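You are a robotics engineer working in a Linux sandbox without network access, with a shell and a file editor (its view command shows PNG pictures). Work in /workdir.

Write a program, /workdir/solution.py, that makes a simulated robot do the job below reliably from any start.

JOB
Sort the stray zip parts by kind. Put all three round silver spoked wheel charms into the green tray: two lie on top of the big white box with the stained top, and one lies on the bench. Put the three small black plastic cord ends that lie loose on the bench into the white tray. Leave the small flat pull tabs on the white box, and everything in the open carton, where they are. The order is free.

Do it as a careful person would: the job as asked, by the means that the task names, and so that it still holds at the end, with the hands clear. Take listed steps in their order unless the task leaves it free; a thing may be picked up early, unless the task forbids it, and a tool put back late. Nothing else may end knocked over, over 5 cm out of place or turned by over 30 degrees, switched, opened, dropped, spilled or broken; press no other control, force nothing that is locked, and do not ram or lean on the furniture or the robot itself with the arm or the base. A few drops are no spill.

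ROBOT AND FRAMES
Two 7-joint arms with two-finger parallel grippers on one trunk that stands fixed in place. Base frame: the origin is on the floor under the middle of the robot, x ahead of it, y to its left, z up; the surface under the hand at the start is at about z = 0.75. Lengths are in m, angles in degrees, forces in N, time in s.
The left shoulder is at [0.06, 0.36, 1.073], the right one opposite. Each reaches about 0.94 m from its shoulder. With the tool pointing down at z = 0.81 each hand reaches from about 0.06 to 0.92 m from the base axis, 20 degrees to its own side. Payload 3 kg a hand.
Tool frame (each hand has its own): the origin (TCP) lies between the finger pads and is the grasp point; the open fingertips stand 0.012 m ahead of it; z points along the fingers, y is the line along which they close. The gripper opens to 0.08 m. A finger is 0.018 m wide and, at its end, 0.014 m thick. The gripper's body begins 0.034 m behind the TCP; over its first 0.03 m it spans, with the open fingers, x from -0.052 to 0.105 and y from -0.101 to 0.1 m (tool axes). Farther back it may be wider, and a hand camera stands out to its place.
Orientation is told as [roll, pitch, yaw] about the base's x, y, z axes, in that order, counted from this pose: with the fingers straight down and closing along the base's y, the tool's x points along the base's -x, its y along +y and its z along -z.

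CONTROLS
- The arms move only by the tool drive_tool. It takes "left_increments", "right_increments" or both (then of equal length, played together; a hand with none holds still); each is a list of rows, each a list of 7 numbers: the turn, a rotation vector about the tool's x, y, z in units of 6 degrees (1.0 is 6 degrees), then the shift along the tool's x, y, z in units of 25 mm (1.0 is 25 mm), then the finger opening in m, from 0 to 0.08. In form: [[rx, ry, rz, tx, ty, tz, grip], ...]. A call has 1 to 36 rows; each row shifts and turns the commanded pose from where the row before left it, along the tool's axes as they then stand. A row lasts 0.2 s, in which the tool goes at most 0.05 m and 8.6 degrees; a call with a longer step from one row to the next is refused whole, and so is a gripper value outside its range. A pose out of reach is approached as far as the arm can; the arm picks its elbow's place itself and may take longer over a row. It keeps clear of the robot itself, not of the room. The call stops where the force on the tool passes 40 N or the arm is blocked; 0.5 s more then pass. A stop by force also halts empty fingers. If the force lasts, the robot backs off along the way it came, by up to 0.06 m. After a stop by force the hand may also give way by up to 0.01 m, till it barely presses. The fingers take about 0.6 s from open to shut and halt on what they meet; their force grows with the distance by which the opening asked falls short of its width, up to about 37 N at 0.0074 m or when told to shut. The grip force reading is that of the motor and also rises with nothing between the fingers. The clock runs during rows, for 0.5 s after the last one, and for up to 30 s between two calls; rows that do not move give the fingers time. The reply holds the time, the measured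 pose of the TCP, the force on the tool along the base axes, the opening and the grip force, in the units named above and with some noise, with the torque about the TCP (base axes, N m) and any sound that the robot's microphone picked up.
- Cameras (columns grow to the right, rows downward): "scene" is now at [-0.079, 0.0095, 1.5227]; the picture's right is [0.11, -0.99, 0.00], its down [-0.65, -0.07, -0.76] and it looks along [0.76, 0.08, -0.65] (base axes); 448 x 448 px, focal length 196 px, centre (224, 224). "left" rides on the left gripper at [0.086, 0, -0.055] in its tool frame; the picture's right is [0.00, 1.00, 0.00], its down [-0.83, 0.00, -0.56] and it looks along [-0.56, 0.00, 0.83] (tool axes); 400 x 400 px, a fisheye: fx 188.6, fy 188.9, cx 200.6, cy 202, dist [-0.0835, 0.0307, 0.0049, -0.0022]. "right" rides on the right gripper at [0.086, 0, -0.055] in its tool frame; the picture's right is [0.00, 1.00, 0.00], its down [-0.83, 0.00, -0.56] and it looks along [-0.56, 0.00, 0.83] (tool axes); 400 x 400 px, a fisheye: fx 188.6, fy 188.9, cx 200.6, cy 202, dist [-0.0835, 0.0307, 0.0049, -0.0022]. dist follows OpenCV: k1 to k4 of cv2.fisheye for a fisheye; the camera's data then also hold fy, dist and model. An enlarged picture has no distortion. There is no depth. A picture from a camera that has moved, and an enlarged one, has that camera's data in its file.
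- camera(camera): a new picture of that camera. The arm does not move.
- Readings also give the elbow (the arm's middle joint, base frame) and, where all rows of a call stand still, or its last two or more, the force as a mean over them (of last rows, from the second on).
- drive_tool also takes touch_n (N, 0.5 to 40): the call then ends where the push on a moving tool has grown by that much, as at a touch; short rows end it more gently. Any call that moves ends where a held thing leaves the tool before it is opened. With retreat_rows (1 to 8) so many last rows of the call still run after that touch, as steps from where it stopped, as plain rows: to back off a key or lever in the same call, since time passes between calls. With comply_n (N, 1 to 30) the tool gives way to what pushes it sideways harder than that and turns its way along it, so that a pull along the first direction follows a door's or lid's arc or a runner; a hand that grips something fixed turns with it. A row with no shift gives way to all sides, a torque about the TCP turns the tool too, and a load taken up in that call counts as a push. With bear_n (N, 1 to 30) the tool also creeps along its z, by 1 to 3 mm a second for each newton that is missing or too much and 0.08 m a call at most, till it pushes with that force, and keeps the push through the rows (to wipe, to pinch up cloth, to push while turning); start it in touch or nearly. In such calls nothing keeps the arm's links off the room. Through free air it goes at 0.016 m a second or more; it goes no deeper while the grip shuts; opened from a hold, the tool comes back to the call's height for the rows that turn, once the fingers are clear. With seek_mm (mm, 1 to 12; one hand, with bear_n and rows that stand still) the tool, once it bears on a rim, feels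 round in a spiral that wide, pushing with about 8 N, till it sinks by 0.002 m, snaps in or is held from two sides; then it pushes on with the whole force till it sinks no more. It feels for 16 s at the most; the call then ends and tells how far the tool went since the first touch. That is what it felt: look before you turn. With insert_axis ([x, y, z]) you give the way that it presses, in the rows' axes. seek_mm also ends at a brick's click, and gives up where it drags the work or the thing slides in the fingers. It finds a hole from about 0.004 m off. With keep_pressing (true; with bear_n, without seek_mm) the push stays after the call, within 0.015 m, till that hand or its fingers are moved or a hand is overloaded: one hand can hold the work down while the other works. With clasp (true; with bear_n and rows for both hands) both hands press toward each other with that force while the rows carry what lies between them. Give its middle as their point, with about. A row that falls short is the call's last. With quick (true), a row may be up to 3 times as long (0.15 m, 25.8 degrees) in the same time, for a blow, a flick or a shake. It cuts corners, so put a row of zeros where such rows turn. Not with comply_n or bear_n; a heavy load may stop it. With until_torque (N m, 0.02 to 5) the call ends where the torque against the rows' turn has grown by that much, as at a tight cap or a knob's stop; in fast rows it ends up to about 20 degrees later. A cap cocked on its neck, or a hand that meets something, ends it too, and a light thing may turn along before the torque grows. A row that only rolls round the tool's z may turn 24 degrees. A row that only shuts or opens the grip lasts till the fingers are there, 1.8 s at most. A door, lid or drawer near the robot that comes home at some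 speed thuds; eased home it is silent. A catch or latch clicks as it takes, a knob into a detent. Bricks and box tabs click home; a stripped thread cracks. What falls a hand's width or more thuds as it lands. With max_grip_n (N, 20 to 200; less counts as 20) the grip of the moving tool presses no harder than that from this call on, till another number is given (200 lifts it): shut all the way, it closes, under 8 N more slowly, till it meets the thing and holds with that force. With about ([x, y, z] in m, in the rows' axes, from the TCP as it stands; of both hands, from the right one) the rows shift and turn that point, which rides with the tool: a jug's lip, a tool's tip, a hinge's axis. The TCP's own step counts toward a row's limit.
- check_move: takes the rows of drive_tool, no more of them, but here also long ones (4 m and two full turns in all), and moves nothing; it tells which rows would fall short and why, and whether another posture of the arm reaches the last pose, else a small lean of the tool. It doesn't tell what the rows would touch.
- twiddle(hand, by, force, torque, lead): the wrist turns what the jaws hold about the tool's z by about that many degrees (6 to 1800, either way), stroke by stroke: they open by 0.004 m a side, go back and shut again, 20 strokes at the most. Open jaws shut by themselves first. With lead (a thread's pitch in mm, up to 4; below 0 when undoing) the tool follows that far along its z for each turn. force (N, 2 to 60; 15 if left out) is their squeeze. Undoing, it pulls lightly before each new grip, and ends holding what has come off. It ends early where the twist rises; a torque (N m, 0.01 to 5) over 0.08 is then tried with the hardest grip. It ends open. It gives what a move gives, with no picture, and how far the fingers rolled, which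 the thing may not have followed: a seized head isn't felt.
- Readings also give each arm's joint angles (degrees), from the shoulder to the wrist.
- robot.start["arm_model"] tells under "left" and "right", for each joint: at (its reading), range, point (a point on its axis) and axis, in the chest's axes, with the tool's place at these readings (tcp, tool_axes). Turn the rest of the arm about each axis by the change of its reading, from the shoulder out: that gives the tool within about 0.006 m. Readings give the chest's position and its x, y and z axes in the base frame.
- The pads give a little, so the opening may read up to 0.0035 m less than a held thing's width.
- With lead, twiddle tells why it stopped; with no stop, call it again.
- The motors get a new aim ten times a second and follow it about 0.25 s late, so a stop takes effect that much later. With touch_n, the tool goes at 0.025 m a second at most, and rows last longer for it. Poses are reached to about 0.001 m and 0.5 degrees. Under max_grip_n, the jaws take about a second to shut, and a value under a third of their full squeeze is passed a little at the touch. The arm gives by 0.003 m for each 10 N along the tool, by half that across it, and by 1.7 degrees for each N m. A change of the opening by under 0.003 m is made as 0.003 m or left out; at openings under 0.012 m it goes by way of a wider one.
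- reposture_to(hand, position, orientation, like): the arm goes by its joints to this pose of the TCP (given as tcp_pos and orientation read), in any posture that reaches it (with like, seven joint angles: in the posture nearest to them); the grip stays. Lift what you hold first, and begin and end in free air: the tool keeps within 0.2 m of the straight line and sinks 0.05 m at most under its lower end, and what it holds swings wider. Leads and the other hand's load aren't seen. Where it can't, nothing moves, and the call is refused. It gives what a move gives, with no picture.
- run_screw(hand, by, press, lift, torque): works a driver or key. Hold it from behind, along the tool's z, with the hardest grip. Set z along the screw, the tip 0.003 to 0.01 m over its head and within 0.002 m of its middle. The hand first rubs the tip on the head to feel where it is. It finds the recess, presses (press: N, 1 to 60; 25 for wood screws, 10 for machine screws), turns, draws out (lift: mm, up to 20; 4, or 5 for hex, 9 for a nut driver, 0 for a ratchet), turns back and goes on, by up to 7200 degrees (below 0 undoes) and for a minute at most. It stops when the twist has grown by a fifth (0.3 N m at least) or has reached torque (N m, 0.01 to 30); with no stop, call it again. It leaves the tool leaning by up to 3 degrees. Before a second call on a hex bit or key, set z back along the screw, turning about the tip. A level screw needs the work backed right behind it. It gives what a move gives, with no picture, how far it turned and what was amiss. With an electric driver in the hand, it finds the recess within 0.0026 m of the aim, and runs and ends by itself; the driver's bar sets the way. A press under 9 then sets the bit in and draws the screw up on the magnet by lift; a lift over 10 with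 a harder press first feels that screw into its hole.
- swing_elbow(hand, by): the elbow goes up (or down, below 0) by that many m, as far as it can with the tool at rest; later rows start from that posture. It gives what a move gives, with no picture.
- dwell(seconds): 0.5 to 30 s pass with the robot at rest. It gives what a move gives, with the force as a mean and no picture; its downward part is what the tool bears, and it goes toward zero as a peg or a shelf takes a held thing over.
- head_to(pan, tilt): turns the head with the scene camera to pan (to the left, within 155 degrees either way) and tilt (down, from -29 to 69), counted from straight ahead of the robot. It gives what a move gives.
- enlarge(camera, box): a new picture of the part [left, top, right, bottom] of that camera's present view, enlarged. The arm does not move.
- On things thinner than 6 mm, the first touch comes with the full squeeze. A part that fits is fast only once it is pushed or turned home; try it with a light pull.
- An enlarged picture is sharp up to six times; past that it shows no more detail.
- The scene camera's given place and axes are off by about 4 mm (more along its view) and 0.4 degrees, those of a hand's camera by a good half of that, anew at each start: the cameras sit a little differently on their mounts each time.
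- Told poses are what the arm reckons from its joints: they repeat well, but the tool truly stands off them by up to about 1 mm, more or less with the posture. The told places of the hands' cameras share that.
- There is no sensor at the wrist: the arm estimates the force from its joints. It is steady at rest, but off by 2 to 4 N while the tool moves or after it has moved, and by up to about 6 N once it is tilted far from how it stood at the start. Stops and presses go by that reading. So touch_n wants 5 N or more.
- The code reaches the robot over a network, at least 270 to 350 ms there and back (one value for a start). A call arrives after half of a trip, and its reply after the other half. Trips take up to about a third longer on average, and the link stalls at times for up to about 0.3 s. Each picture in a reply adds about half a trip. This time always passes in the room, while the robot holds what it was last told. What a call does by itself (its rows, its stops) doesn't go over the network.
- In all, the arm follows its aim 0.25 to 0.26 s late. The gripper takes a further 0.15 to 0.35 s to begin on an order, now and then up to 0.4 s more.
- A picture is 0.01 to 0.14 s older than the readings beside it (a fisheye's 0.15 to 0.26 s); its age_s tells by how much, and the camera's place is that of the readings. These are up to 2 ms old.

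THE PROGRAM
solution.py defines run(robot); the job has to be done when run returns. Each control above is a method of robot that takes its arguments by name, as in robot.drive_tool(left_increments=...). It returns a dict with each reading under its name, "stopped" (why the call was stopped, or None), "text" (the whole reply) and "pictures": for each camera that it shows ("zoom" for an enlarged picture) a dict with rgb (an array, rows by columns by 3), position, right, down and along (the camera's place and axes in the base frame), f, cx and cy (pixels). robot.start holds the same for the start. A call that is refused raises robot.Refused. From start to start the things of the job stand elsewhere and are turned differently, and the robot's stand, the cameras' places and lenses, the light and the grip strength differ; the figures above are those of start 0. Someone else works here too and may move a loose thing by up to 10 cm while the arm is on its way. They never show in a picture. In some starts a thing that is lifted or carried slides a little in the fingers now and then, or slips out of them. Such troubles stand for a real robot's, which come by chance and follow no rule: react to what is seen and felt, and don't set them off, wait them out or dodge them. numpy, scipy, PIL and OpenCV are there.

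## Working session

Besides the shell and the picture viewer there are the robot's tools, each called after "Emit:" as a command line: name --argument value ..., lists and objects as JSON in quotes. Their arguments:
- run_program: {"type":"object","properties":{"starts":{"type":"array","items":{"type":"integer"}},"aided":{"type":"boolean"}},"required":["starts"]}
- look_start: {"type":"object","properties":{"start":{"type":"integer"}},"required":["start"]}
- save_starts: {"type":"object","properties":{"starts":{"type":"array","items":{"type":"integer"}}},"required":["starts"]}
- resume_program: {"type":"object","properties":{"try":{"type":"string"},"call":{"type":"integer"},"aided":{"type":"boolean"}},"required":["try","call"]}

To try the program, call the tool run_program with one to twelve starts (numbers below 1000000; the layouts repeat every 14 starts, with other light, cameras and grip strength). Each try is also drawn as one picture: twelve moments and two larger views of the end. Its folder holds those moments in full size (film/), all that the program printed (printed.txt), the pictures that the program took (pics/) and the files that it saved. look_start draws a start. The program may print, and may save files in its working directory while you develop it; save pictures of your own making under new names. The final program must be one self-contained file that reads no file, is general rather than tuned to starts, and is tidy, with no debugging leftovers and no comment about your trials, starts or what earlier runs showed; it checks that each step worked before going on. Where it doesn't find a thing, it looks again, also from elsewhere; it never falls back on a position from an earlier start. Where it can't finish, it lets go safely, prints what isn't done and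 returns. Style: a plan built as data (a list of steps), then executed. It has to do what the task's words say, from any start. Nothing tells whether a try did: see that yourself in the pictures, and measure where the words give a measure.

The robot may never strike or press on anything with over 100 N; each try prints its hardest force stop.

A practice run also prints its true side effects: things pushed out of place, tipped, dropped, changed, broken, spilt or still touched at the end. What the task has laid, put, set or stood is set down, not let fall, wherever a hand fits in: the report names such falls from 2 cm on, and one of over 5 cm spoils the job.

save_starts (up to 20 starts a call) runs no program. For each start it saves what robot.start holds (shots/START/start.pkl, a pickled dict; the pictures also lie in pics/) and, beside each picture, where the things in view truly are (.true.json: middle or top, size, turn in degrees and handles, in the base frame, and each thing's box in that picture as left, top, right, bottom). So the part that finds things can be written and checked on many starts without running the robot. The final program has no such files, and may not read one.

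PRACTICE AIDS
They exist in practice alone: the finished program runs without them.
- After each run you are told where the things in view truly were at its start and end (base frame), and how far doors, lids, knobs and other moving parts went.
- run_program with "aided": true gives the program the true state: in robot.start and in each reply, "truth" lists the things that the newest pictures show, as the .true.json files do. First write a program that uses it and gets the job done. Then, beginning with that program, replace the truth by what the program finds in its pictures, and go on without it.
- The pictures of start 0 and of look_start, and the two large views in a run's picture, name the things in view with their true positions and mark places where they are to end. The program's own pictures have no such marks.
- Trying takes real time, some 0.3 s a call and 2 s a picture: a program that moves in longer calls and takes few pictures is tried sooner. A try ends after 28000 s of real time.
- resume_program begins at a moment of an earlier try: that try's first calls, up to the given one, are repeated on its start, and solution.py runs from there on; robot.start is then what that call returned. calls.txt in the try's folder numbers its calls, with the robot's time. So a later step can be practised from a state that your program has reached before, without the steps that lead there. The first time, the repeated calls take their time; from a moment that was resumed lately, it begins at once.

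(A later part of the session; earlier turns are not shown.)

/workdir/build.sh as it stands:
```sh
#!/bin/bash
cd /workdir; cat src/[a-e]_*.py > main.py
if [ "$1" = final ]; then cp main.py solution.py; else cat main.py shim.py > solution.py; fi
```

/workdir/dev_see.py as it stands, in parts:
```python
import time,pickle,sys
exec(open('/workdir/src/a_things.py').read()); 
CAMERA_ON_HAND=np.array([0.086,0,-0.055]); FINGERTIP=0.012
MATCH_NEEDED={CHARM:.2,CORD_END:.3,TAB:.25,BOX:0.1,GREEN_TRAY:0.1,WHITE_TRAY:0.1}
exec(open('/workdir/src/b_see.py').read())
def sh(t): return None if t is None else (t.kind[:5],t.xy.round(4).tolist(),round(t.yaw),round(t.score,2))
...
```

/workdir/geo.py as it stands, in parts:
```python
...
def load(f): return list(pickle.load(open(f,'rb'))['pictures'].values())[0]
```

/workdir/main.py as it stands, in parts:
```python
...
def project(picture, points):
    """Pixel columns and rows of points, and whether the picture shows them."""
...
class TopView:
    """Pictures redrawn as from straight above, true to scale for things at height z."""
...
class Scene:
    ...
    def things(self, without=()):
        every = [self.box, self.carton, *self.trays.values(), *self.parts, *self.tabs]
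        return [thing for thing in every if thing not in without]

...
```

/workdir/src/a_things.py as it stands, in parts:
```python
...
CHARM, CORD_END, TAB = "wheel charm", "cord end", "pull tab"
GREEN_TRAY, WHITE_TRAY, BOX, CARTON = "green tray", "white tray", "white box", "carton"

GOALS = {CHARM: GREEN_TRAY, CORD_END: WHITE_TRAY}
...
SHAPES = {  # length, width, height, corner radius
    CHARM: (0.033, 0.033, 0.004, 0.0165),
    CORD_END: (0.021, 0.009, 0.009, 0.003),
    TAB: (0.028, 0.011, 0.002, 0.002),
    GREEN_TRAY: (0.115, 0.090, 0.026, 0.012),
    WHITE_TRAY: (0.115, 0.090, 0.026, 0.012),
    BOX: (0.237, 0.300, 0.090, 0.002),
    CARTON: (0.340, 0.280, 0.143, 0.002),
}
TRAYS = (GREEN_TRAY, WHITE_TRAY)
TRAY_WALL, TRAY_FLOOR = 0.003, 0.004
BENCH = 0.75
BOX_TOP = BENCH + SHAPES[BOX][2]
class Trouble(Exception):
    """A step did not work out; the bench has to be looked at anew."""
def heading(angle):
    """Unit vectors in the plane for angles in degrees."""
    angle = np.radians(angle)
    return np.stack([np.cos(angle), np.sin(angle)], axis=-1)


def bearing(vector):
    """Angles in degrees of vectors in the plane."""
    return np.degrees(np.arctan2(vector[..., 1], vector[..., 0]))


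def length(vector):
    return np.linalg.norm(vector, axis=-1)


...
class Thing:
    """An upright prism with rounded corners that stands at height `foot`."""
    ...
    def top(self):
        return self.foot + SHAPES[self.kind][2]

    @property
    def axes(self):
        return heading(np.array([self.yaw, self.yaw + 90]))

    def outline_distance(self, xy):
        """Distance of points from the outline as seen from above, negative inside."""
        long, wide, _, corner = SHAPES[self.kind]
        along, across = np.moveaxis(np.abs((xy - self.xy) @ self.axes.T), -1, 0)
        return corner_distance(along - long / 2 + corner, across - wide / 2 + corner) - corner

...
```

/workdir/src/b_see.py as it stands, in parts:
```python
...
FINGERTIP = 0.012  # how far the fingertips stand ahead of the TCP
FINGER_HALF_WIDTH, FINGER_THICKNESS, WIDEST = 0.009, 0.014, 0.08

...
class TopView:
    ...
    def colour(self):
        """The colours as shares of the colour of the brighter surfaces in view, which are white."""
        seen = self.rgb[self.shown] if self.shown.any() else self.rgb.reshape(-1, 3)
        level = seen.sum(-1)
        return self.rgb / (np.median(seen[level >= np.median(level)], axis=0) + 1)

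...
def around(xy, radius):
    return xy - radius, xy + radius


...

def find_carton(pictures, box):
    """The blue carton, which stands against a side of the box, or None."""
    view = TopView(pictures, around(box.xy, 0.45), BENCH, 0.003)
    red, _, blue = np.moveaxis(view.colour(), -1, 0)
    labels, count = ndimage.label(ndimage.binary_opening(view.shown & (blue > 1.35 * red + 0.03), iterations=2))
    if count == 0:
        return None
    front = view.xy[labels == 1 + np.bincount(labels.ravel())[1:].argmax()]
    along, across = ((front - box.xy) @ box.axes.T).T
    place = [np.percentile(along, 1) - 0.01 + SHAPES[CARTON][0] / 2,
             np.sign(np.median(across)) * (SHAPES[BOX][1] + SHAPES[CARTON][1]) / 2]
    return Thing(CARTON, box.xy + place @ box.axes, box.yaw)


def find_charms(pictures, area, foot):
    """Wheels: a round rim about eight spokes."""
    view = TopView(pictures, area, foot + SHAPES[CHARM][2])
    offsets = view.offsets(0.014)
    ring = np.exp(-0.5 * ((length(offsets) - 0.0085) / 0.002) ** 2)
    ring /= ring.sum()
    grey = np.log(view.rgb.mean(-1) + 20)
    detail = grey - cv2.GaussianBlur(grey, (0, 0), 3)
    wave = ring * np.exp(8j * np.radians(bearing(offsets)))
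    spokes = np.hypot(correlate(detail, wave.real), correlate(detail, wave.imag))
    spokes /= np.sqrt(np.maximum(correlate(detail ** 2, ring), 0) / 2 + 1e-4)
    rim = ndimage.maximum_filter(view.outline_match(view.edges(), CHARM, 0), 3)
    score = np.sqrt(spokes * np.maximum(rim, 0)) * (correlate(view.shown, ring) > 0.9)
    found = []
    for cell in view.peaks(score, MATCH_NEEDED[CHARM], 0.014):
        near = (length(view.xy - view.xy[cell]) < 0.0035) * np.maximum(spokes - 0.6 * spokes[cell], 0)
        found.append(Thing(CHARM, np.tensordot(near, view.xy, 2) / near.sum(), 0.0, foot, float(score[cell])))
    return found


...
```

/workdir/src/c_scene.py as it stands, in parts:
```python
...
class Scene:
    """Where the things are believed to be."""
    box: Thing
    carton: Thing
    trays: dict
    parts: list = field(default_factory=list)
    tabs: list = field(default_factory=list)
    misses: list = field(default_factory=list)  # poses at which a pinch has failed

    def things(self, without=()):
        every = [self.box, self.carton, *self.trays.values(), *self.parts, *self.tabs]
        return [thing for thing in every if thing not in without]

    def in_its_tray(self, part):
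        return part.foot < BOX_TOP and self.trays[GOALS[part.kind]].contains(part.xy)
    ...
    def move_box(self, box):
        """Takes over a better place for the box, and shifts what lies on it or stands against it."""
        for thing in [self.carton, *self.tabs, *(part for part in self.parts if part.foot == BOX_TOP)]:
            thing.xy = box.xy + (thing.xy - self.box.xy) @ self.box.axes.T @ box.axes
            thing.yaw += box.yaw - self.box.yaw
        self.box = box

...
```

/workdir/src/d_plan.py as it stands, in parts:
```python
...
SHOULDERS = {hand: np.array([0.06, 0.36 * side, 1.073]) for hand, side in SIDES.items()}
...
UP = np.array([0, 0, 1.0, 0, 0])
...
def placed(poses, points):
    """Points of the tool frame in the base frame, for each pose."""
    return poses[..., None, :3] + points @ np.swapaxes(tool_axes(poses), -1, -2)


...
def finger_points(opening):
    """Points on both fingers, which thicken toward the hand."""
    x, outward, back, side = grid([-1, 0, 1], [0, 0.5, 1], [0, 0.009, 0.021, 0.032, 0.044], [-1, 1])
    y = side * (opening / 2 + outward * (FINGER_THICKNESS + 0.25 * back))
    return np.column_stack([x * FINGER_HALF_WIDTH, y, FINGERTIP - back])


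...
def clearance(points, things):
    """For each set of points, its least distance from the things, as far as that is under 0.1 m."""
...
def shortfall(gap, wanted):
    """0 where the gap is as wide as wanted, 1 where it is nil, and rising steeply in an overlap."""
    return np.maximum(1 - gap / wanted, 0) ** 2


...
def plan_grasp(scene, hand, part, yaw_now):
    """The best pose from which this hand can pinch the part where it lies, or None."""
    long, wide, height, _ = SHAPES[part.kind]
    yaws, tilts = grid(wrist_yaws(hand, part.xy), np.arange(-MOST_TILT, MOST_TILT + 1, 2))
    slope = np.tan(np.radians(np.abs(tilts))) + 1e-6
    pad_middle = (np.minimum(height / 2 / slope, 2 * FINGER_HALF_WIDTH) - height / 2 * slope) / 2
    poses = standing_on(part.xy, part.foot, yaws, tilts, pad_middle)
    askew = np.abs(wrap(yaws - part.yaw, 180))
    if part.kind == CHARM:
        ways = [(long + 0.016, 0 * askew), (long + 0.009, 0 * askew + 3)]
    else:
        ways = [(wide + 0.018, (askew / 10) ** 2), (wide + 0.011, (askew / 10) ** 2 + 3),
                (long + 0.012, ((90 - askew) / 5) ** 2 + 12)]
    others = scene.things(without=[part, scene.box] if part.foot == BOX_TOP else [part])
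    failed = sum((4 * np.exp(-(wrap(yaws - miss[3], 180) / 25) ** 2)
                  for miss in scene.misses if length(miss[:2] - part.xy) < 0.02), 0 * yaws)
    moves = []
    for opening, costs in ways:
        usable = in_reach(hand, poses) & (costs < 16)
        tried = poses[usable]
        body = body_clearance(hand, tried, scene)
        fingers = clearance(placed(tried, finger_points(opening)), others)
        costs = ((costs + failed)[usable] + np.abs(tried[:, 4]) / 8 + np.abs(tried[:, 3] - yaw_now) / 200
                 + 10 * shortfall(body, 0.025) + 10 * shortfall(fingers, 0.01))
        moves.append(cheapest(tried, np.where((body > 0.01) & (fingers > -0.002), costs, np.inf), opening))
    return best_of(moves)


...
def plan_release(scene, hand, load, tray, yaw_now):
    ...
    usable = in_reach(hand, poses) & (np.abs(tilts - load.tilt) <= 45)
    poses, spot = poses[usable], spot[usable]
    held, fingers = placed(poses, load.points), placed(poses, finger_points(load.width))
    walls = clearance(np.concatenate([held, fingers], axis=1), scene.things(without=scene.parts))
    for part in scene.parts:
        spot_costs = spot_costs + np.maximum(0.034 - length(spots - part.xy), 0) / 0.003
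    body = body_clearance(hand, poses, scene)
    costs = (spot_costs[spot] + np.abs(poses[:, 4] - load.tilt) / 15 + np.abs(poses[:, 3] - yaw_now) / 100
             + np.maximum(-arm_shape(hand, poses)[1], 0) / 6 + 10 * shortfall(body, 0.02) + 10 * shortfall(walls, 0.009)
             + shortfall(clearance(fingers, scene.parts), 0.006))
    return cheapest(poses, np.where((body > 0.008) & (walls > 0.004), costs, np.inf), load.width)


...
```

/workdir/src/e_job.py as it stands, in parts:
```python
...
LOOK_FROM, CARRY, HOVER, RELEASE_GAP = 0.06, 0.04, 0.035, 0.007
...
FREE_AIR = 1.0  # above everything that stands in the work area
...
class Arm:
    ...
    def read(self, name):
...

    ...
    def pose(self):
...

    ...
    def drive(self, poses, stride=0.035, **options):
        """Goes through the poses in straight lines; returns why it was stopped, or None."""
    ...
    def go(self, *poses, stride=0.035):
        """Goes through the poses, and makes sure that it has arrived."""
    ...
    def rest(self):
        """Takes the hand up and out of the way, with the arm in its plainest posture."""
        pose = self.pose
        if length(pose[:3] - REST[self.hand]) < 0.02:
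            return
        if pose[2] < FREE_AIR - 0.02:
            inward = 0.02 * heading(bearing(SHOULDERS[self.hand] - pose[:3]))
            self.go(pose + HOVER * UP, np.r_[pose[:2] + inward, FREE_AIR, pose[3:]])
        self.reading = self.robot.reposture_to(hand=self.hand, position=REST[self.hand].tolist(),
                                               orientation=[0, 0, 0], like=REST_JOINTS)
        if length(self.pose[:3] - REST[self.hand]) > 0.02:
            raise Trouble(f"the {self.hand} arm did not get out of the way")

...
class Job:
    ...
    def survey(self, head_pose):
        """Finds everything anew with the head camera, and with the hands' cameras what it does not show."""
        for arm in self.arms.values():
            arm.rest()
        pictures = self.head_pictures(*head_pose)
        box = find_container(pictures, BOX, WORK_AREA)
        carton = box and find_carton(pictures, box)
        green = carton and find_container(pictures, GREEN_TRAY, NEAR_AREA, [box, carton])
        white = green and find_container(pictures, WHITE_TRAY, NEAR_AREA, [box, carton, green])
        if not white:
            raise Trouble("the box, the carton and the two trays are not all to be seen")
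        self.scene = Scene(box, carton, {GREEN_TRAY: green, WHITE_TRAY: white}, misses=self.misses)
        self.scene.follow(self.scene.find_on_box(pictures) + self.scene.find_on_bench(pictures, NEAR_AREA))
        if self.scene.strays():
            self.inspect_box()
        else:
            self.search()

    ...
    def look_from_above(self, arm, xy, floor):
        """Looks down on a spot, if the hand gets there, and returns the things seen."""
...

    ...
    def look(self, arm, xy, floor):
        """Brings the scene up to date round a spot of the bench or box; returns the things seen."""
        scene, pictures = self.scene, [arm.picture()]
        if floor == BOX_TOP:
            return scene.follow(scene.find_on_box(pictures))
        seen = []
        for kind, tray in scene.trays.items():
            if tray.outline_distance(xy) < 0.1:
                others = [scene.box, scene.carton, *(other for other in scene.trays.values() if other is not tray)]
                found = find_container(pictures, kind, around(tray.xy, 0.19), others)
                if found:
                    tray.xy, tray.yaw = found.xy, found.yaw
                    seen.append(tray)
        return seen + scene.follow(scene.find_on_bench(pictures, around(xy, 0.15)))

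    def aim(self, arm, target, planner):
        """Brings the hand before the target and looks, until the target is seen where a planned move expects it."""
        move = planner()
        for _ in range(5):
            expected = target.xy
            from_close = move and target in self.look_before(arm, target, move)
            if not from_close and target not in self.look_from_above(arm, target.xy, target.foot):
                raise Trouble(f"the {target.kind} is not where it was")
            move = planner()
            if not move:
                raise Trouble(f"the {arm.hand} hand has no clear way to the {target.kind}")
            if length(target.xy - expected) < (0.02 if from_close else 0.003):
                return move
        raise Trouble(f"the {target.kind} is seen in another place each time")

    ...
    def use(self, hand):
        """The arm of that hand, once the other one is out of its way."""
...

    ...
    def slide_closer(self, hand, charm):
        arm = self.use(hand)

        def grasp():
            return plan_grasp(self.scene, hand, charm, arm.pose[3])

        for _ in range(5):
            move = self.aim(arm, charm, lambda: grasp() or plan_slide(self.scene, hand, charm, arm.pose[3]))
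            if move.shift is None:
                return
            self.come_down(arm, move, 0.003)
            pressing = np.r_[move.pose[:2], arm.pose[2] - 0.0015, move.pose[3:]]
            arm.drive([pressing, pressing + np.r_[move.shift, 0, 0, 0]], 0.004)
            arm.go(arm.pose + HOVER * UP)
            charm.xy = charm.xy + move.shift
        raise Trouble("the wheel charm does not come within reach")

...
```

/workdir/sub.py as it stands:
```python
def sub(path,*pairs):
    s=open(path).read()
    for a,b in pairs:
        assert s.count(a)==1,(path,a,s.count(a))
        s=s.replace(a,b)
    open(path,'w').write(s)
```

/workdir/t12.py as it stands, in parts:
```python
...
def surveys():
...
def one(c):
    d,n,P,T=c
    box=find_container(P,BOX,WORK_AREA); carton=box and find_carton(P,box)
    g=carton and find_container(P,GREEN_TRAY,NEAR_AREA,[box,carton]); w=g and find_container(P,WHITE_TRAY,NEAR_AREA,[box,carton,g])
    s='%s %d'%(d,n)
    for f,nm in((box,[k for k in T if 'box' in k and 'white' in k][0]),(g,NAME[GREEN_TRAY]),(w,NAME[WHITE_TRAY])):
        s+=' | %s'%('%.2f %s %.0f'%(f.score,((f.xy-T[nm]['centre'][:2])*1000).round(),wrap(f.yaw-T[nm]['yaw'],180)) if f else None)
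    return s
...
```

```bash
cd /workdir && python - <<'E'
from sub import sub
sub('src/d_plan.py',
('''[0, 0.009, 0.021, 0.032, 0.044], [-1, 1])
    y = side * (opening / 2 + outward * (FINGER_THICKNESS + 0.25 * back))''',
'''[0, 0.011, 0.022, 0.033, 0.044], [-1, 1])
    y = side * (opening / 2 + outward * (FINGER_THICKNESS + FINGER_FLARE * np.minimum(back, 0.033)))'''),
('''    others = scene.things(without=[part, scene.box] if part.foot == BOX_TOP else [part])
''','''    loose = [other for other in scene.parts + scene.tabs if other is not part]
    walls = [scene.carton] if part.foot == BOX_TOP else scene.things(without=[part, *loose])
'''),
('''        fingers = clearance(placed(tried, finger_points(opening)), others)
''','''        fingers = placed(tried, finger_points(opening))
        gap = np.minimum(clearance(fingers, loose), clearance(fingers, walls) - 0.003)
'''),
("10 * shortfall(fingers, 0.01))","10 * shortfall(gap, 0.01))"),
("(fingers > -0.002), costs","(gap > -0.002), costs"),
("10 * shortfall(walls, 0.009)","6 * shortfall(walls, 0.008)"),
("(walls > 0.004), costs","(walls > 0.001), costs"),
)
sub('src/b_see.py',("FINGER_HALF_WIDTH, FINGER_THICKNESS, WIDEST = 0.009, 0.014, 0.08","FINGER_HALF_WIDTH, FINGER_THICKNESS, FINGER_FLARE, WIDEST = 0.009, 0.014, 0.4, 0.08"))
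sub('src/e_job.py',
('''            inward = 0.02 * heading(bearing(SHOULDERS[self.hand] - pose[:3]))
            self.go(pose + HOVER * UP, np.r_[pose[:2] + inward, FREE_AIR, pose[3:]])
''','''            inward = 0.05 * heading(bearing(SHOULDERS[self.hand] - pose[:3]))
            self.drive([pose + HOVER * UP, np.r_[pose[:2] + inward, FREE_AIR, pose[3:]]])
        if self.pose[2] < FREE_AIR - 0.05:
            raise Trouble(f"the {self.hand} hand did not get up into free air")
'''),
('''            if tray.outline_distance(xy) < 0.1:
''','''            if length(tray.xy - xy) < 0.02:
'''),
("(0.02 if from_close else 0.003)","(0.01 if from_close else 0.003)"),
('''        arm = self.use(hand)
        move = self.aim(arm, part, lambda: plan_grasp''','''        arm = self.use(hand)
        for tray in self.scene.trays.values():
            if tray.outline_distance(part.xy) < 0.055:  # its rim may be in the fingers' way
                self.look_from_above(arm, tray.xy, BENCH)
        move = self.aim(arm, part, lambda: plan_grasp'''),
)
E
./build.sh; sed -i "s/\[k for k in T if 'box' in k and 'white' in k\]\[0\]/[k for k in T if abs(T[k]['size'][2]-.09)<.004 and T[k]['size'][0]>.2][0]/" t12.py
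export OMP_NUM_THREADS=1; python t12.py; (python dev_plan.py 0 1 2 3 4 5 6 > pics/a.txt &  python dev_plan.py 7 8 9 10 11 12 13 > pics/b.txt; wait); cat pics/a.txt pics/b.txt | sed 's/  */ /g'
```

```text
== 0 10.2 s 6 parts 6
 l whee [0.52 0.259] [18. 0.] 0.049 0.2 -> in [-0.031 0. ] [45. 0.] -0.1
 r whee [ 0.835 -0.05 ] [ 4. 10.] 0.049 1.3 -> in [0.031 0. ] [45. 0.] -0.9
 r whee [0.899 0.001] [191. -46.] 0.049 6.7 -> in [-0. -0.018] [135. -36.] 2.9
 l cord [0.602 0.198] [25. 0.] 0.027 0.3 -> in [ 0.031 -0. ] [-14. 0.] -2.6
 l cord [ 0.609 -0.048] [17. 0.] 0.027 0.1 -> in [-0.031 0. ] [-14. 0.] -2.7
 l cord [ 0.631 -0.005] [-27. 0.] 0.027 0.2 -> in [ 0. -0.018] [-104. 0.] 1.9
== 1 10.2 s 6 parts 6
 l whee [0.607 0.255] [1. 0.] 0.049 0.1 -> in [ 0.031 -0. ] [4. 0.] -0.3
 r whee [ 0.892 -0.026] [190. -34.] 0.049 5.2 -> in [-0.031 0. ] [184. -12.] -1.3
 l whee [0.907 0.081] [-186. -32.] 0.049 4.9 -> in [ 0. -0.018] [-86. -30.] 3.0
 l cord [0.532 0.03 ] [-71. 0.] 0.027 0.4 -> in [-0.031 0. ] [-60. 0.] -2.9
 l cord [0.61 0.107] [41. 0.] 0.027 0.3 -> in [ 0.031 -0. ] [-30. 0.] -2.3
 r cord [ 0.64 -0.082] [38. 0.] 0.027 0.3 -> in [0. 0.018] [30. 0.] 1.1
== 2 13.5 s 6 parts 6
 l whee [0.573 0.044] [-50. 0.] 0.049 0.4 -> in [0.015 0. ] [-40. 6.] 0.0
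 r whee [ 0.77 -0.122] [-53. 0.] 0.049 0.3 -> in [-0.031 0. ] [5. 0.] 0.2
 r whee [ 0.921 -0.072] [192. -40.] 0.049 7.7 -> in [0.031 0. ] [185. -18.] 5.0
 l cord [ 0.552 -0.034] [15. 0.] 0.027 0.2 -> in [ 0.031 -0. ] [22. 0.] -2.9
 r cord [0.619 0.004] [-3. 0.] 0.027 0.1 -> in [-0.031 0. ] [-8. 0.] -2.9
 l cord [ 0.65 -0.064] [-42. 14.] 0.02 24.2 -> in [-0. -0.018] [-83. 12.] 1.6
== 3 11.0 s 6 parts 6
 l whee [0.628 0.176] [0. 0.] 0.049 0.0 -> in [-0.015 0. ] [-3. 6.] -0.0
 r whee [ 0.771 -0.137] [-67. 0.] 0.049 0.3 -> in [0.031 0. ] [132. 6.] 2.0
 r whee [ 0.848 -0.13 ] [124. -44.] 0.049 6.9 -> in [-0.031 -0. ] [132. -12.] 5.3
 l cord [0.516 0.095] [-54. 0.] 0.027 0.3 -> in [-0.031 0. ] [-76. 0.] -2.8
 r cord [ 0.613 -0.116] [12. 0.] 0.027 0.3 -> in [0.031 0. ] [74. 0.] -2.4
 r cord [0.652 0.052] [41. 0.] 0.027 0.3 -> in [ 0. -0.018] [14. 0.] 1.3
== 4 15.3 s 6 parts 6
 l whee [ 0.703 -0.082] [1. 0.] 0.049 0.2 -> in [-0. -0.] [4. 0.] 0.0
 l whee [0.867 0.007] [-6. 28.] 0.049 4.0 -> in [ 0.031 -0. ] [-71. 6.] 0.2
 slide [ 0.905 -0.127] [39. 18.] [-0.04 0.057] 2.8 0.02
 r whee [ 0.865 -0.07 ] [ 2. 18.] 0.049 2.3 -> in [-0.031 0. ] [109. 0.] 0.5
 r cord [0.59 0.077] [82. 0.] 0.027 0.4 -> in [-0.031 -0. ] [75. 0.] -2.9
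 r cord [0.611 0.003] [63. 0.] 0.027 0.5 -> in [0.031 0. ] [75. 0.] -2.9
 r cord [0.627 0.042] [23. 0.] 0.027 0.1 -> in [ 0. -0.018] [15. 0.] 1.2
== 5 15.7 s 6 parts 6
 l whee [ 0.651 -0.075] [-42. 0.] 0.049 0.3 -> in [ 0. -0.] [-43. 0.] 0.0
 r whee [ 0.779 -0.045] [-0. 0.] 0.049 0.0 -> in [-0.031 -0. ] [77. 0.] 1.4
 l whee [0.783 0.033] [-0. 0.] 0.049 0.0 -> in [0.031 0. ] [-103. 0.] 1.7
 r cord [0.574 0.082] [77. 0.] 0.027 0.4 -> in [ 0.031 -0. ] [70. 0.] -2.9
 r cord [0.623 0.009] [81. 0.] 0.027 0.4 -> in [-0.031 0. ] [70. 0.] -2.9
 r cord [ 0.641 -0.042] [-25. 0.] 0.027 0.1 -> in [ 0. -0.018] [-35. 0.] 1.3
== 6 12.7 s 6 parts 6
 l whee [0.632 0.088] [-1. 0.] 0.049 0.0 -> in [-0.031 -0. ] [-19. 0.] -0.2
 r whee [ 0.779 -0.104] [-46. 0.] 0.049 0.2 -> in [ 0.031 -0. ] [-19. 0.] -0.1
 slide [ 0.946 -0.148] [181. -50.] [-0.007 0.019] 12.7 0.006
 slide [ 0.939 -0.129] [207. -38.] [-0.009 0.049] 8.5 0.012
 slide [ 0.93 -0.08] [210. -36.] [-0.06 0.005] 5.7 0.022
 r whee [ 0.871 -0.075] [175. -20.] 0.049 3.5 -> in [-0. -0.018] [ 71. -18.] 3.4
 r cord [ 0.52 -0.013] [55. 0.] 0.027 0.3 -> in [-0.031 0. ] [57. 0.] -3.0
 r cord [0.533 0.103] [80. 0.] 0.027 0.6 -> in [0.031 0. ] [57. 0.] -2.8
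 r cord [0.559 0.068] [71. 0.] 0.027 0.4 -> in [-0. 0.018] [117. 0.] 1.5
== 7 12.3 s 6 parts 6
 r whee [ 0.62 -0.087] [2. 0.] 0.049 0.2 -> in [0. 0.] [7. 0.] 0.1
 l whee [0.778 0.059] [1. 0.] 0.049 0.0 -> in [-0.031 -0. ] [-98. 0.] 1.6
 r whee [ 0.886 -0.013] [191. -34.] 0.049 5.2 -> in [0.031 0. ] [ 82. -12.] 0.8
 r cord [0.6 0.124] [24. 0.] 0.027 0.2 -> in [-0.031 -0. ] [59. 0.] -2.6
 r cord [ 0.612 -0.237] [-47. 0.] 0.027 0.3 -> in [ 0.031 -0. ] [59. 0.] -1.9
 l cord [ 0.654 -0.001] [-49. 4.] 0.027 2.0 -> in [-0. 0.018] [-31. 0.] 1.4
== 8 12.1 s 6 parts 6
 l whee [ 0.641 -0.008] [-26. 0.] 0.049 0.1 -> in [-0.015 -0. ] [-27. 6.] -0.1
 r whee [ 0.836 -0.06 ] [-3. 10.] 0.049 1.3 -> in [0.031 0. ] [108. 0.] -0.2
 l whee [0.911 0.058] [-188. -38.] 0.049 5.7 -> in [-0.031 0. ] [-72. -12.] 6.0
 l cord [ 0.558 -0.016] [23. 0.] 0.027 0.1 -> in [-0.031 0. ] [-34. 0.] -2.4
 l cord [0.606 0.106] [-43. 0.] 0.027 0.4 -> in [0.031 0. ] [-49. 0.] -2.9
 l cord [ 0.649 -0.055] [-65. 14.] 0.027 7.1 -> in [0. 0.018] [-139. 12.] 1.9
== 9 10.0 s 6 parts 6
 r whee [ 0.613 -0.157] [2. 0.] 0.049 0.1 -> in [-0.015 -0. ] [6. 6.] -0.0
 r whee [ 0.785 -0.107] [-53. 0.] 0.049 0.3 -> in [ 0.031 -0. ] [-24. 0.] 1.0
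 r whee [ 0.834 -0.031] [11. 12.] 0.049 1.6 -> in [-0. 0.018] [51. 18.] 6.3
 l cord [ 0.536 -0.151] [-5. 0.] 0.027 0.2 -> in [ 0.031 -0. ] [-4. 0.] -3.0
 r cord [0.542 0.065] [-43. 0.] 0.027 0.4 -> in [-0.031 -0. ] [-34. 0.] -2.9
 r cord [0.643 0.077] [-59. 0.] 0.027 0.4 -> in [-0. 0.] [-49. 0.] 2.1
== 10 11.6 s 6 parts 6
 r whee [ 0.499 -0.185] [-2. 0.] 0.049 0.0 -> in [0.015 0. ] [-8. 6.] -0.0
 l whee [ 0.819 -0.009] [-2. 14.] 0.049 1.8 -> in [-0.031 -0. ] [-53. 0.] -1.0
 r whee [ 0.892 -0.089] [192. -24.] 0.049 4.0 -> in [0.031 0. ] [127. -6.] 5.2
 l cord [ 0.515 -0.02 ] [-46. 0.] 0.027 0.2 -> in [ 0.031 -0. ] [-40. 0.] -2.9
 l cord [0.56 0.015] [-23. 0.] 0.027 0.2 -> in [-0.031 0. ] [-40. 0.] -2.8
 r cord [ 0.622 -0.197] [-50. -2.] 0.027 3.0 -> in [-0. -0.018] [20. 0.] 1.8
== 11 11.3 s 6 parts 6
 l whee [0.621 0.09 ] [-2. 0.] 0.049 0.0 -> in [0. 0.] [0. 0.] 0.0
 l whee [0.882 0.028] [-52. 34.] 0.049 4.6 -> in [ 0.031 -0. ] [-105. 12.] 0.2
 r whee [ 0.882 -0.118] [208. -18.] 0.049 3.3 -> in [-0.031 -0. ] [75. 0.] 0.8
 r cord [0.547 0.064] [29. 0.] 0.027 0.7 -> in [-0.031 -0. ] [72. 0.] -2.6
 l cord [ 0.59 -0.12] [-18. 0.] 0.027 0.3 -> in [ 0.031 -0. ] [-78. 0.] -2.4
 l cord [ 0.642 -0.004] [-62. 0.] 0.027 0.6 -> in [-0. 0.018] [-18. 0.] 1.4
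== 12 5.3 s 4 parts 4
 l whee [ 0.596 -0.076] [3. 0.] 0.049 0.0 -> in [-0.031 0. ] [11. 0.] -0.3
 l whee [0.865 0.029] [-16. 22.] 0.049 2.8 -> in [ 0.031 -0. ] [11. 0.] -1.2
 r whee [ 0.902 -0.163] [139. -44.] 0.049 7.2 -> in [-0. -0.018] [116. -18.] 3.2
 r cord [0.57 0.077] [71. 0.] 0.027 0.4 -> in [-0.031 0. ] [26. 0.] -2.5
== 13 12.9 s 6 parts 6
 l whee [0.512 0.055] [62. 0.] 0.049 0.4 -> in [0. 0.] [61. 0.] 0.0
 r whee [ 0.772 -0.001] [3. 0.] 0.049 0.0 -> in [-0.031 -0. ] [1. 0.] 0.7
 l whee [0.858 0.011] [-204. -22.] 0.049 3.8 -> in [0.031 0. ] [-179. 0.] -0.2
 l cord [0.57 0.268] [-70. 0.] 0.027 0.4 -> in [-0.031 -0. ] [-27. 0.] -2.6
 r cord [0.608 0.193] [-33. -14.] 0.027 11.4 -> in [ 0.031 -0. ] [-12. -12.] -2.7
 l cord [0.621 0.08 ] [51. 0.] 0.027 0.4 -> in [-0. -0.009] [33. 0.] 2.0multiprocessing.pool.RemoteTraceback: 
"""
Traceback (most recent call last):
  File "/workdir/t12.py", line 14, in one
    for f,nm in((box,[k for k in T if abs(T[k]['size'][2]-.09)<.004 and T[k]['size'][0]>.2][0]),(g,NAME[GREEN_TRAY]),(w,NAME[WHITE_TRAY])):
                     ~~~~~~~~~~~~~~~~~~~~~~~~~~~~~~~~~~~~~~~~~~~~~~~~~~~~~~~~~~~~~~~~~~~~~~^^^
IndexError: list index out of range
"""

The above exception was the direct cause of the following exception:

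Traceback (most recent call last):
  File "/workdir/t12.py", line 18, in <module>
    with Pool(2) as p: print('\n'.join(p.map(one,surveys())))
                                       ~~~~~^^^^^^^^^^^^^^^
IndexError: list index out of range
```

```bash
cd /workdir && python - <<'E'
import pickle,glob,numpy as np,collections
for r in ('011_start13','011_start4','011_start10','010_start12'):
    L=pickle.load(open(f'runs/{r}/log.pkl','rb')); T={}
    for e in L:
        for t in e['truth']: T.setdefault(t['name'],{})[tuple(np.round(t['centre'],2))]=t
    print(r)
    for k,v in T.items():
        v=list(v.values())
        if k in('wheel charm','cord end') : continue
        print('  ',k,len(v),v[0]['centre'],v[0]['size'],v[0]['yaw'], (np.min([t['centre'] for t in v],0),np.max([t['centre'] for t in v],0)) if len(v)>3 else '')
    if r=='011_start4': break
E
for r in 011_start2 010_start6 011_start10 011_start11; do grep -B3 "slipped" runs/$r/printed.txt | sed -E 's/, /,/g; s/ F \[[^]]*\]//; s/ e .*\] / /' | cut -c1-190; done; ls runs/011_start13/pics | head -12
```

```text
011_start13
   green sorting tray 1 [0.521, 0.147, 0.763] [0.115, 0.09, 0.026] -179.0 
   white sorting tray 1 [0.618, -0.122, 0.763] [0.115, 0.09, 0.026] -12.0 
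   zip pull tab 4 [0.904, -0.118, 0.841] [0.028, 0.011, 0.002] -165.0 (array([ 0.824, -0.319,  0.764]), array([ 0.904, -0.118,  0.841]))
   white counting box 1 [0.871, -0.049, 0.795] [0.302, 0.239, 0.09] -93.0 
   #63 t186.0 r 3 - [0.9188,-0.0751,0.8888] [0.1,39.9,-167.5] w 0.0326 
put_in_tray: wheel charm,right hand
   #64 t188.4 r 20 - [0.8822,-0.0509,0.8858] [0.0,39.5,-172.3] w 0.0125 stopped in row 3 (right hand): the held thing left the tool
the wheel charm slipped out of the right hand
   #19 t73.2 l 3 - [0.6291,0.0861,0.7973] [0.0,0.1,-1.5] w 0.0312 
put_in_tray: wheel charm,left hand
   #20 t77.0 l 7 - [0.5653,0.1842,0.8169] [0.5,-0.3,-19.1] w 0.0 stopped in row 7 (left hand): the held thing left the tool
the wheel charm slipped out of the left hand
   #32 t104.2 l 11 T [0.8163,-0.0065,0.8535] [0.1,-11.8,-49.8] w 0.0486 stopped in row 8 (left hand): touch
   #33 t106.2 l 2 - [0.8161,-0.0064,0.8535] [0.1,-11.9,-49.8] w 0.0312 
   #34 t108.3 l 3 - [0.8164,-0.0068,0.8883] [-0.2,-11.8,-49.8] w 0.0 stopped in row 3 (left hand): the held thing left the tool
the wheel charm slipped out of the left hand
000_left.json
000_left.png
000_right.json
000_right.png
000_scene.json
000_scene.png
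004_scene.json
004_scene.png
005_zoom.json
005_zoom.png
006_zoom.json
006_zoom.pngTraceback (most recent call last):
  File "<stdin>", line 10, in <module>
KeyError: 'size'
```

View /workdir/start0/pics/000_scene.png

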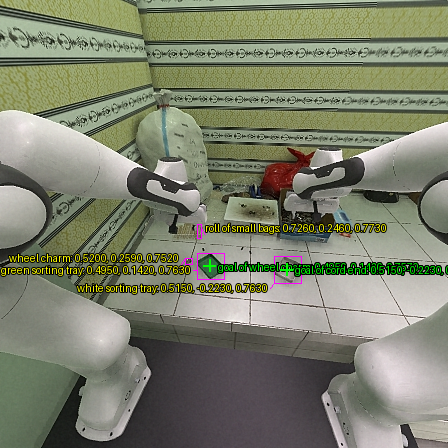

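```bash
cd /workdir && python - <<'E'
import pickle,glob,numpy as np,collections,cv2
for r in ('011_start13',):
    L=pickle.load(open(f'runs/{r}/log.pkl','rb')); T={}
    for e in L:
        for t in e['truth']: T.setdefault(t['name'],{})[tuple(np.round(t.get('centre',[0,0,0]),2))]=t
    for k,v in T.items():
        v=list(v.values())
        if k in('wheel charm','cord end') or 'tray' in k and 'sort' in k: continue
        print('  ',k,len(v),v[0].get('centre'),v[0].get('size'),v[0].get('yaw'), (np.min([t['centre'] for t in v],0),np.max([t['centre'] for t in v],0)) if len(v)>3 else '')
from main import *
ims=[]
for r in ('011_start13','011_start4','011_start10','010_start12'):
    e=[e for e in pickle.load(open(f'runs/{r}/log.pkl','rb')) if e['kind']=='survey'][0]
    v=TopView(e['pictures'],(np.array([.34,-.5]),np.array([1.12,.58])),BENCH,.002); im=v.rgb[:,:,::-1].astype(np.uint8).copy()
    for x in np.arange(.4,1.12,.1):
        for y in np.arange(-.5,.55,.1): cv2.circle(im,(int((x-.34)/.002),int((y+.5)/.002)),1,(0,0,255),-1)
    ims.append(np.ascontiguousarray(im.transpose(1,0,2)[::-1,::-1]))
cv2.imwrite('pics/v.png',np.vstack([np.hstack(ims[:2]),np.hstack(ims[2:])]))
E
```

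```text
   zip pull tab 4 [0.904, -0.118, 0.841] [0.028, 0.011, 0.002] -165.0 (array([ 0.824, -0.319,  0.764]), array([ 0.904, -0.118,  0.841]))
   white counting box 1 [0.871, -0.049, 0.795] [0.302, 0.239, 0.09] -93.0 
   flat zip bag 4 [0.76, 0.147, 0.75] None None (array([0.76 , 0.147, 0.75 ]), array([0.795, 0.214, 0.753]))
   steel punch 1 [1.065, -0.042, 0.754] [0.064, 0.008, 0.008] -179.0 
   batik cloth bag 1 [1.065, 0.046, 0.774] None None 
   roll of small bags 9 [0.723, 0.238, 0.761] [0.101, 0.016, 0.014] 4.0 (array([0.72 , 0.238, 0.761]), array([0.727, 0.306, 0.773]))
   pack of clear bags 1 [0.945, 0.204, 0.766] None None 
   open parts carton 1 [0.877, -0.333, 0.822] [0.28, 0.354, 0.143] -90.0 
   mauve pouch in film 1 [1.071, -0.182, 0.763] None None 
```

View /workdir/pics/v.png

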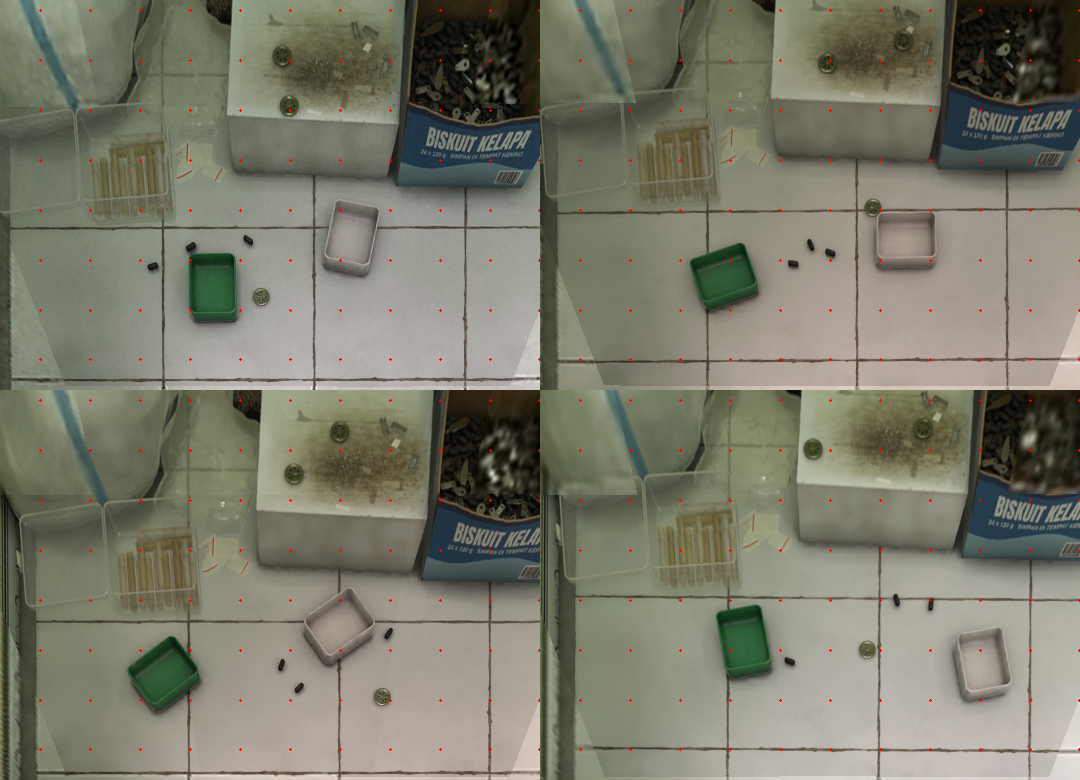

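```bash
cd /workdir && python - <<'E'
import pickle,glob,numpy as np,collections,cv2
from main import *
L=pickle.load(open('runs/011_start13/log.pkl','rb'))
H=[e for e in L if e['kind']=='hand']
best=sorted(H,key=lambda e:-project(e['pictures'][0],np.array([[x,y,.8] for x in(.66,.72,.78) for y in(.22,.3,.38)]))[2].sum()+length(e['pose'][:2]-[.7,.3]))[:2]
print([(e['n'],e['pictures'][0]['position']) for e in best])
rows=[]
for e in [L[0]]+best:
    ims=[]
    for z in(.75,.79,.81,.83):
        v=TopView(e['pictures'],(np.array([.6,.16]),np.array([.8999,.4599])),z,.001); im=np.clip((v.rgb[:,:,::-1]-60)*2,0,255).astype(np.uint8).copy()
        for x in np.arange(.6,.9,.05):
            for y in np.arange(.2,.46,.05): cv2.circle(im,(int((x-.6)/.001),int((y-.16)/.001)),1,(0,0,255),-1)
        ims.append(np.ascontiguousarray(im.transpose(1,0,2)[::-1,::-1]))
    rows.append(np.hstack(ims))
cv2.imwrite('pics/v.png',np.vstack(rows))
E
```

```text
[(94, array([ 0.9023, -0.0444,  1.0804])), (11, array([ 0.9027, -0.0459,  1.0787]))]
```

View /workdir/pics/v.png

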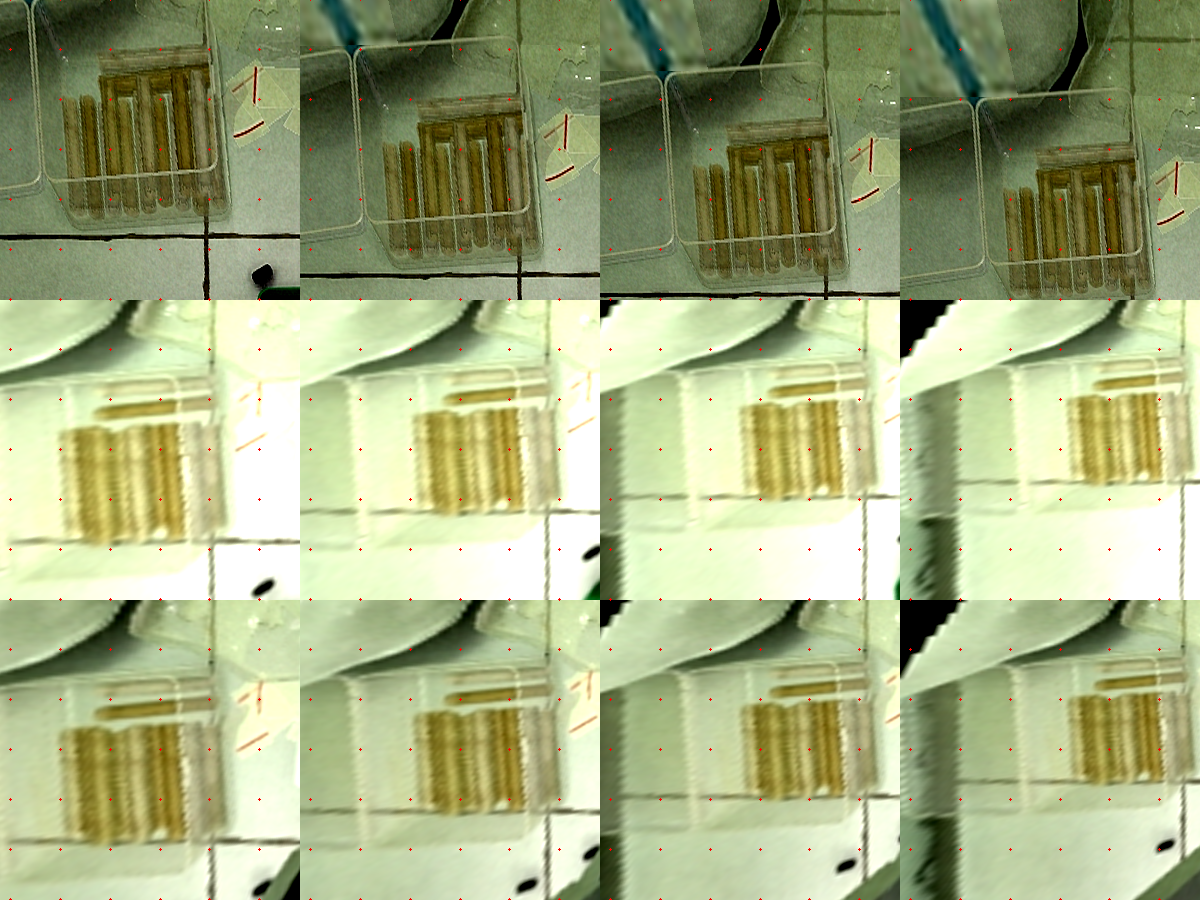

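```bash
cd /workdir && python - <<'E'
from sub import sub
sub('src/a_things.py',
('''GREEN_TRAY, WHITE_TRAY, BOX, CARTON = "green tray", "white tray", "white box", "carton"
''','''GREEN_TRAY, WHITE_TRAY, BOX, CARTON, TUB = "green tray", "white tray", "white box", "carton", "tub"
'''),
('''    CARTON: (0.340, 0.280, 0.143, 0.002),
''','''    CARTON: (0.340, 0.280, 0.143, 0.002),
    TUB: (0.190, 0.340, 0.055, 0.010),  # with its open lid
'''))
s=open('src/b_see.py').read()
a=s.index('def find_carton'); b=s.index('def find_charms')
s=s[:a]+'''def largest_patch(view, coloured, box):
    """The cells of the largest coloured patch, along and across the box's axes, or None."""
    labels, count = ndimage.label(ndimage.binary_opening(view.shown & coloured, iterations=2))
    if count == 0:
        return None
    return ((view.xy[labels == 1 + np.bincount(labels.ravel())[1:].argmax()] - box.xy) @ box.axes.T).T


def find_carton(pictures, box):
    """The blue carton, which stands against a side of the box, or None."""
    view = TopView(pictures, around(box.xy, 0.45), BENCH, 0.003)
    red, _, blue = np.moveaxis(view.colour(), -1, 0)
    front = largest_patch(view, blue > 1.35 * red + 0.03, box)
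    if front is None:
        return None
    place = [np.percentile(front[0], 1) - 0.01 + SHAPES[CARTON][0] / 2,
             np.sign(np.median(front[1])) * (SHAPES[BOX][1] + SHAPES[CARTON][1]) / 2]
    return Thing(CARTON, box.xy + place @ box.axes, box.yaw)


def find_tub(pictures, box, carton):
    """The clear tub on the other side of the box, told by the tan rolls in it, or None."""
    side = np.sign((box.xy - carton.xy) @ box.axes[1])
    view = TopView(pictures, around(box.xy + [-0.13, 0.36 * side] @ box.axes, 0.14), BENCH + 0.01, 0.002)
    red, _, blue = np.moveaxis(view.colour(), -1, 0)
    rolls = largest_patch(view, ndimage.binary_closing(blue < 0.85 * red, iterations=4), box)
    if rolls is None:
        return None
    corner = np.percentile(rolls * [[1], [side]], 1, axis=1) - [0.03, 0.025]
    return Thing(TUB, box.xy + (corner + np.array(SHAPES[TUB][:2]) / 2) * [1, side] @ box.axes, box.yaw)


'''+s[b:]
open('src/b_see.py','w').write(s)
sub('src/c_scene.py',
('''    carton: Thing
    trays: dict
''','''    carton: Thing
    trays: dict
    tub: Thing = None
'''),
('''    def things(self, without=()):
        every = [self.box, self.carton, *self.trays.values(), *self.parts, *self.tabs]
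        return [thing for thing in every if thing not in without]
''','''    def things(self, without=()):
        every = [self.box, self.carton, *self.trays.values(), self.tub, *self.parts, *self.tabs]
        return [thing for thing in every if thing and thing not in without]
'''),
('''        """Takes over a better place for the box, and shifts what lies on it or stands against it."""
        for thing in [self.carton, *self.tabs, *(part for part in self.parts if part.foot == BOX_TOP)]:
''','''        """Takes over a better place for the box, and shifts what lies on it or stands beside it."""
        for thing in self.things(without=[self.box, *self.trays.values(),
                                          *(part for part in self.parts if part.foot < BOX_TOP)]):
'''))
sub('src/e_job.py',
('''{GREEN_TRAY: green, WHITE_TRAY: white}, misses=self.misses)''','''{GREEN_TRAY: green, WHITE_TRAY: white}, find_tub(pictures, box, carton),
                           misses=self.misses)'''))
sub('t12.py',("[k for k in T if abs(T[k]['size'][2]-.09)<.004 and T[k]['size'][0]>.2][0]","'white counting box'"),
("    return s\n","    t=find_tub(P,box,carton); return s+' tub %s'%(t and ((t.xy-box.xy)@box.axes.T-[.095,.17]).round(3))\n"))
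E
./build.sh; export OMP_NUM_THREADS=1; python t12.py
```

```text
multiprocessing.pool.RemoteTraceback: 
"""
Traceback (most recent call last):
  File "/workdir/t12.py", line 15, in one
    s+=' | %s'%('%.2f %s %.0f'%(f.score,((f.xy-T[nm]['centre'][:2])*1000).round(),wrap(f.yaw-T[nm]['yaw'],180)) if f else None)
                                               ~^^^^
KeyError: 'white counting box'
"""

The above exception was the direct cause of the following exception:

Traceback (most recent call last):
  File "/workdir/t12.py", line 18, in <module>
    with Pool(2) as p: print('\n'.join(p.map(one,surveys())))
                                       ~~~~~^^^^^^^^^^^^^^^
KeyError: 'white counting box'
```

```bash
cd /workdir && python - <<'E'
from sub import sub
sub('t12.py',("    s='%s %d'%(d,n)\n","    s='%s %d'%(d,n); from dev_plan import SHIFT\n    T.setdefault('white counting box',dict(centre=np.array([.871,-.049])+SHIFT.get(int(d.split('start')[1])%14,(0,0)),yaw=-3)); T['white counting box']['yaw']=-3\n"))
E
export OMP_NUM_THREADS=1; python t12.py
```

```text
009_start0 9 | 0.86 [-8. -2.] 0 | 0.95 [-6. -3.] 0 | 0.94 [-6. -2.] 0 tub [-0.242  0.262]
009_start0 116 | 0.88 [-7. -2.] 0 | 0.94 [-6. -5.] 0 | 0.94 [-4. -3.] 0 tub [-0.241  0.261]
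010_start12 9 | 0.81 [ 5. -0.] -0 | 0.96 [3. 3.] 0 | 0.91 [-1. -0.] -1 tub [-0.25   0.262]
010_start12 109 | 0.82 [ 5. -2.] -0 | 0.92 [3. 1.] 0 | 0.92 [-2. -2.] 0 tub [-0.246  0.262]
010_start6 9 | 0.85 [3. 5.] 0 | 0.92 [1. 3.] 1 | 0.88 [1. 2.] 1 tub [-0.248  0.262]
010_start6 158 | 0.86 [3. 5.] 0 | 0.92 [-1.  3.] 0 | 0.89 [2. 2.] 0 tub [-0.248  0.265]
011_start1 9 | 0.85 [-13.  -2.] 0 | 0.95 [-11.  -5.] 0 | 0.91 [-10.  -3.] 1 tub [-0.244  0.259]
011_start1 118 | 0.88 [-10.  -2.] 0 | 0.94 [-10.  -5.] 0 | 0.93 [-6. -3.] 0 tub [-0.245  0.259]
011_start10 9 | 0.83 [8. 2.] 0 | 0.95 [4. 2.] 0 | 0.90 [4. 0.] 0 tub [-0.252  0.257]
011_start10 138 | 0.84 [8. 2.] 0 | 0.94 [3. 2.] 0 | 0.83 [5. 1.] 1 tub [-0.266  0.28 ]
011_start11 9 | 0.79 [ 5. 13.] 0 | 0.83 [-0. 14.] 0 | 0.90 [-1. 11.] 0 tub [-0.25  0.26]
011_start11 338 | 0.78 [ 7. 15.] 0 | 0.82 [ 1. 14.] 0 | 0.89 [-0. 11.] 0 tub [-0.277  0.295]
011_start13 9 | 0.74 [18.  3.] 0 | 0.92 [11.  2.] 0 | 0.87 [13. -0.] 0 tub [-0.251  0.265]
011_start13 159 | 0.75 [18.  1.] 0 | 0.90 [11.  2.] 0 | 0.88 [12. -1.] 0 tub [-0.252  0.267]
011_start2 9 | 0.86 [-2.  1.] 0 | 0.95 [-3.  0.] 0 | 0.90 [-3.  2.] 0 tub [-0.25  0.26]
011_start2 185 | 0.86 [-0.  1.] 0 | 0.93 [-2.  1.] 0 | 0.91 [-1.  0.] 0 tub [-0.249  0.259]
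011_start3 9 | 0.87 [-7. -7.] 0 | 0.96 [-3. -9.] 0 | 0.94 [-4. -7.] 0 tub [-0.244  0.261]
011_start3 113 | 0.88 [-7. -7.] 0 | 0.94 [ -4. -10.] 0 | 0.93 [-3. -6.] 0 tub [-0.242  0.261]
011_start4 9 | 0.88 [-3. -2.] 0 | 0.96 [-4. -5.] 0 | 0.93 [-2. -4.] 1 tub [-0.246  0.258]
011_start4 121 | 0.89 [-0. -2.] 0 | 0.96 [-2. -6.] 1 | 0.92 [ 1. -4.] 1 tub [-0.248  0.259]
011_start5 9 | 0.72 [11. -7.] 0 | 0.89 [ 3. -5.] 0 | 0.83 [  7. -10.] 1 tub [-0.25   0.265]
011_start5 111 | 0.67 [18. -7.] 0 | 0.84 [ 7. -4.] 0 | 0.84 [ 11. -11.] 0 tub [-0.252  0.264]
011_start7 9 | 0.86 [-12.   3.] 0 | 0.94 [-11.  -2.] 0 | 0.93 [-9. -1.] 0 tub [-0.245  0.259]
011_start7 135 | 0.86 [-15.   1.] 0 | 0.93 [-12.  -2.] 0 | 0.94 [-11.  -0.] 0 tub [-0.244  0.261]
011_start8 9 | 0.61 [32. -7.] 0 | 0.93 [17. -5.] 0 | 0.88 [ 17. -10.] 0 tub [-0.255  0.266]
011_start8 121 | 0.61 [36. -5.] 0 | 0.93 [20. -3.] 0 | 0.88 [19. -7.] 0 tub [-0.256  0.266]
011_start9 9 | 0.85 [3. 7.] 0 | 0.95 [1. 3.] 0 | 0.92 [4. 2.] 1 tub [-0.249  0.262]
011_start9 110 | 0.86 [5. 8.] 0 | 0.94 [2. 5.] 0 | 0.91 [5. 4.] 0 tub [-0.25   0.263]
```

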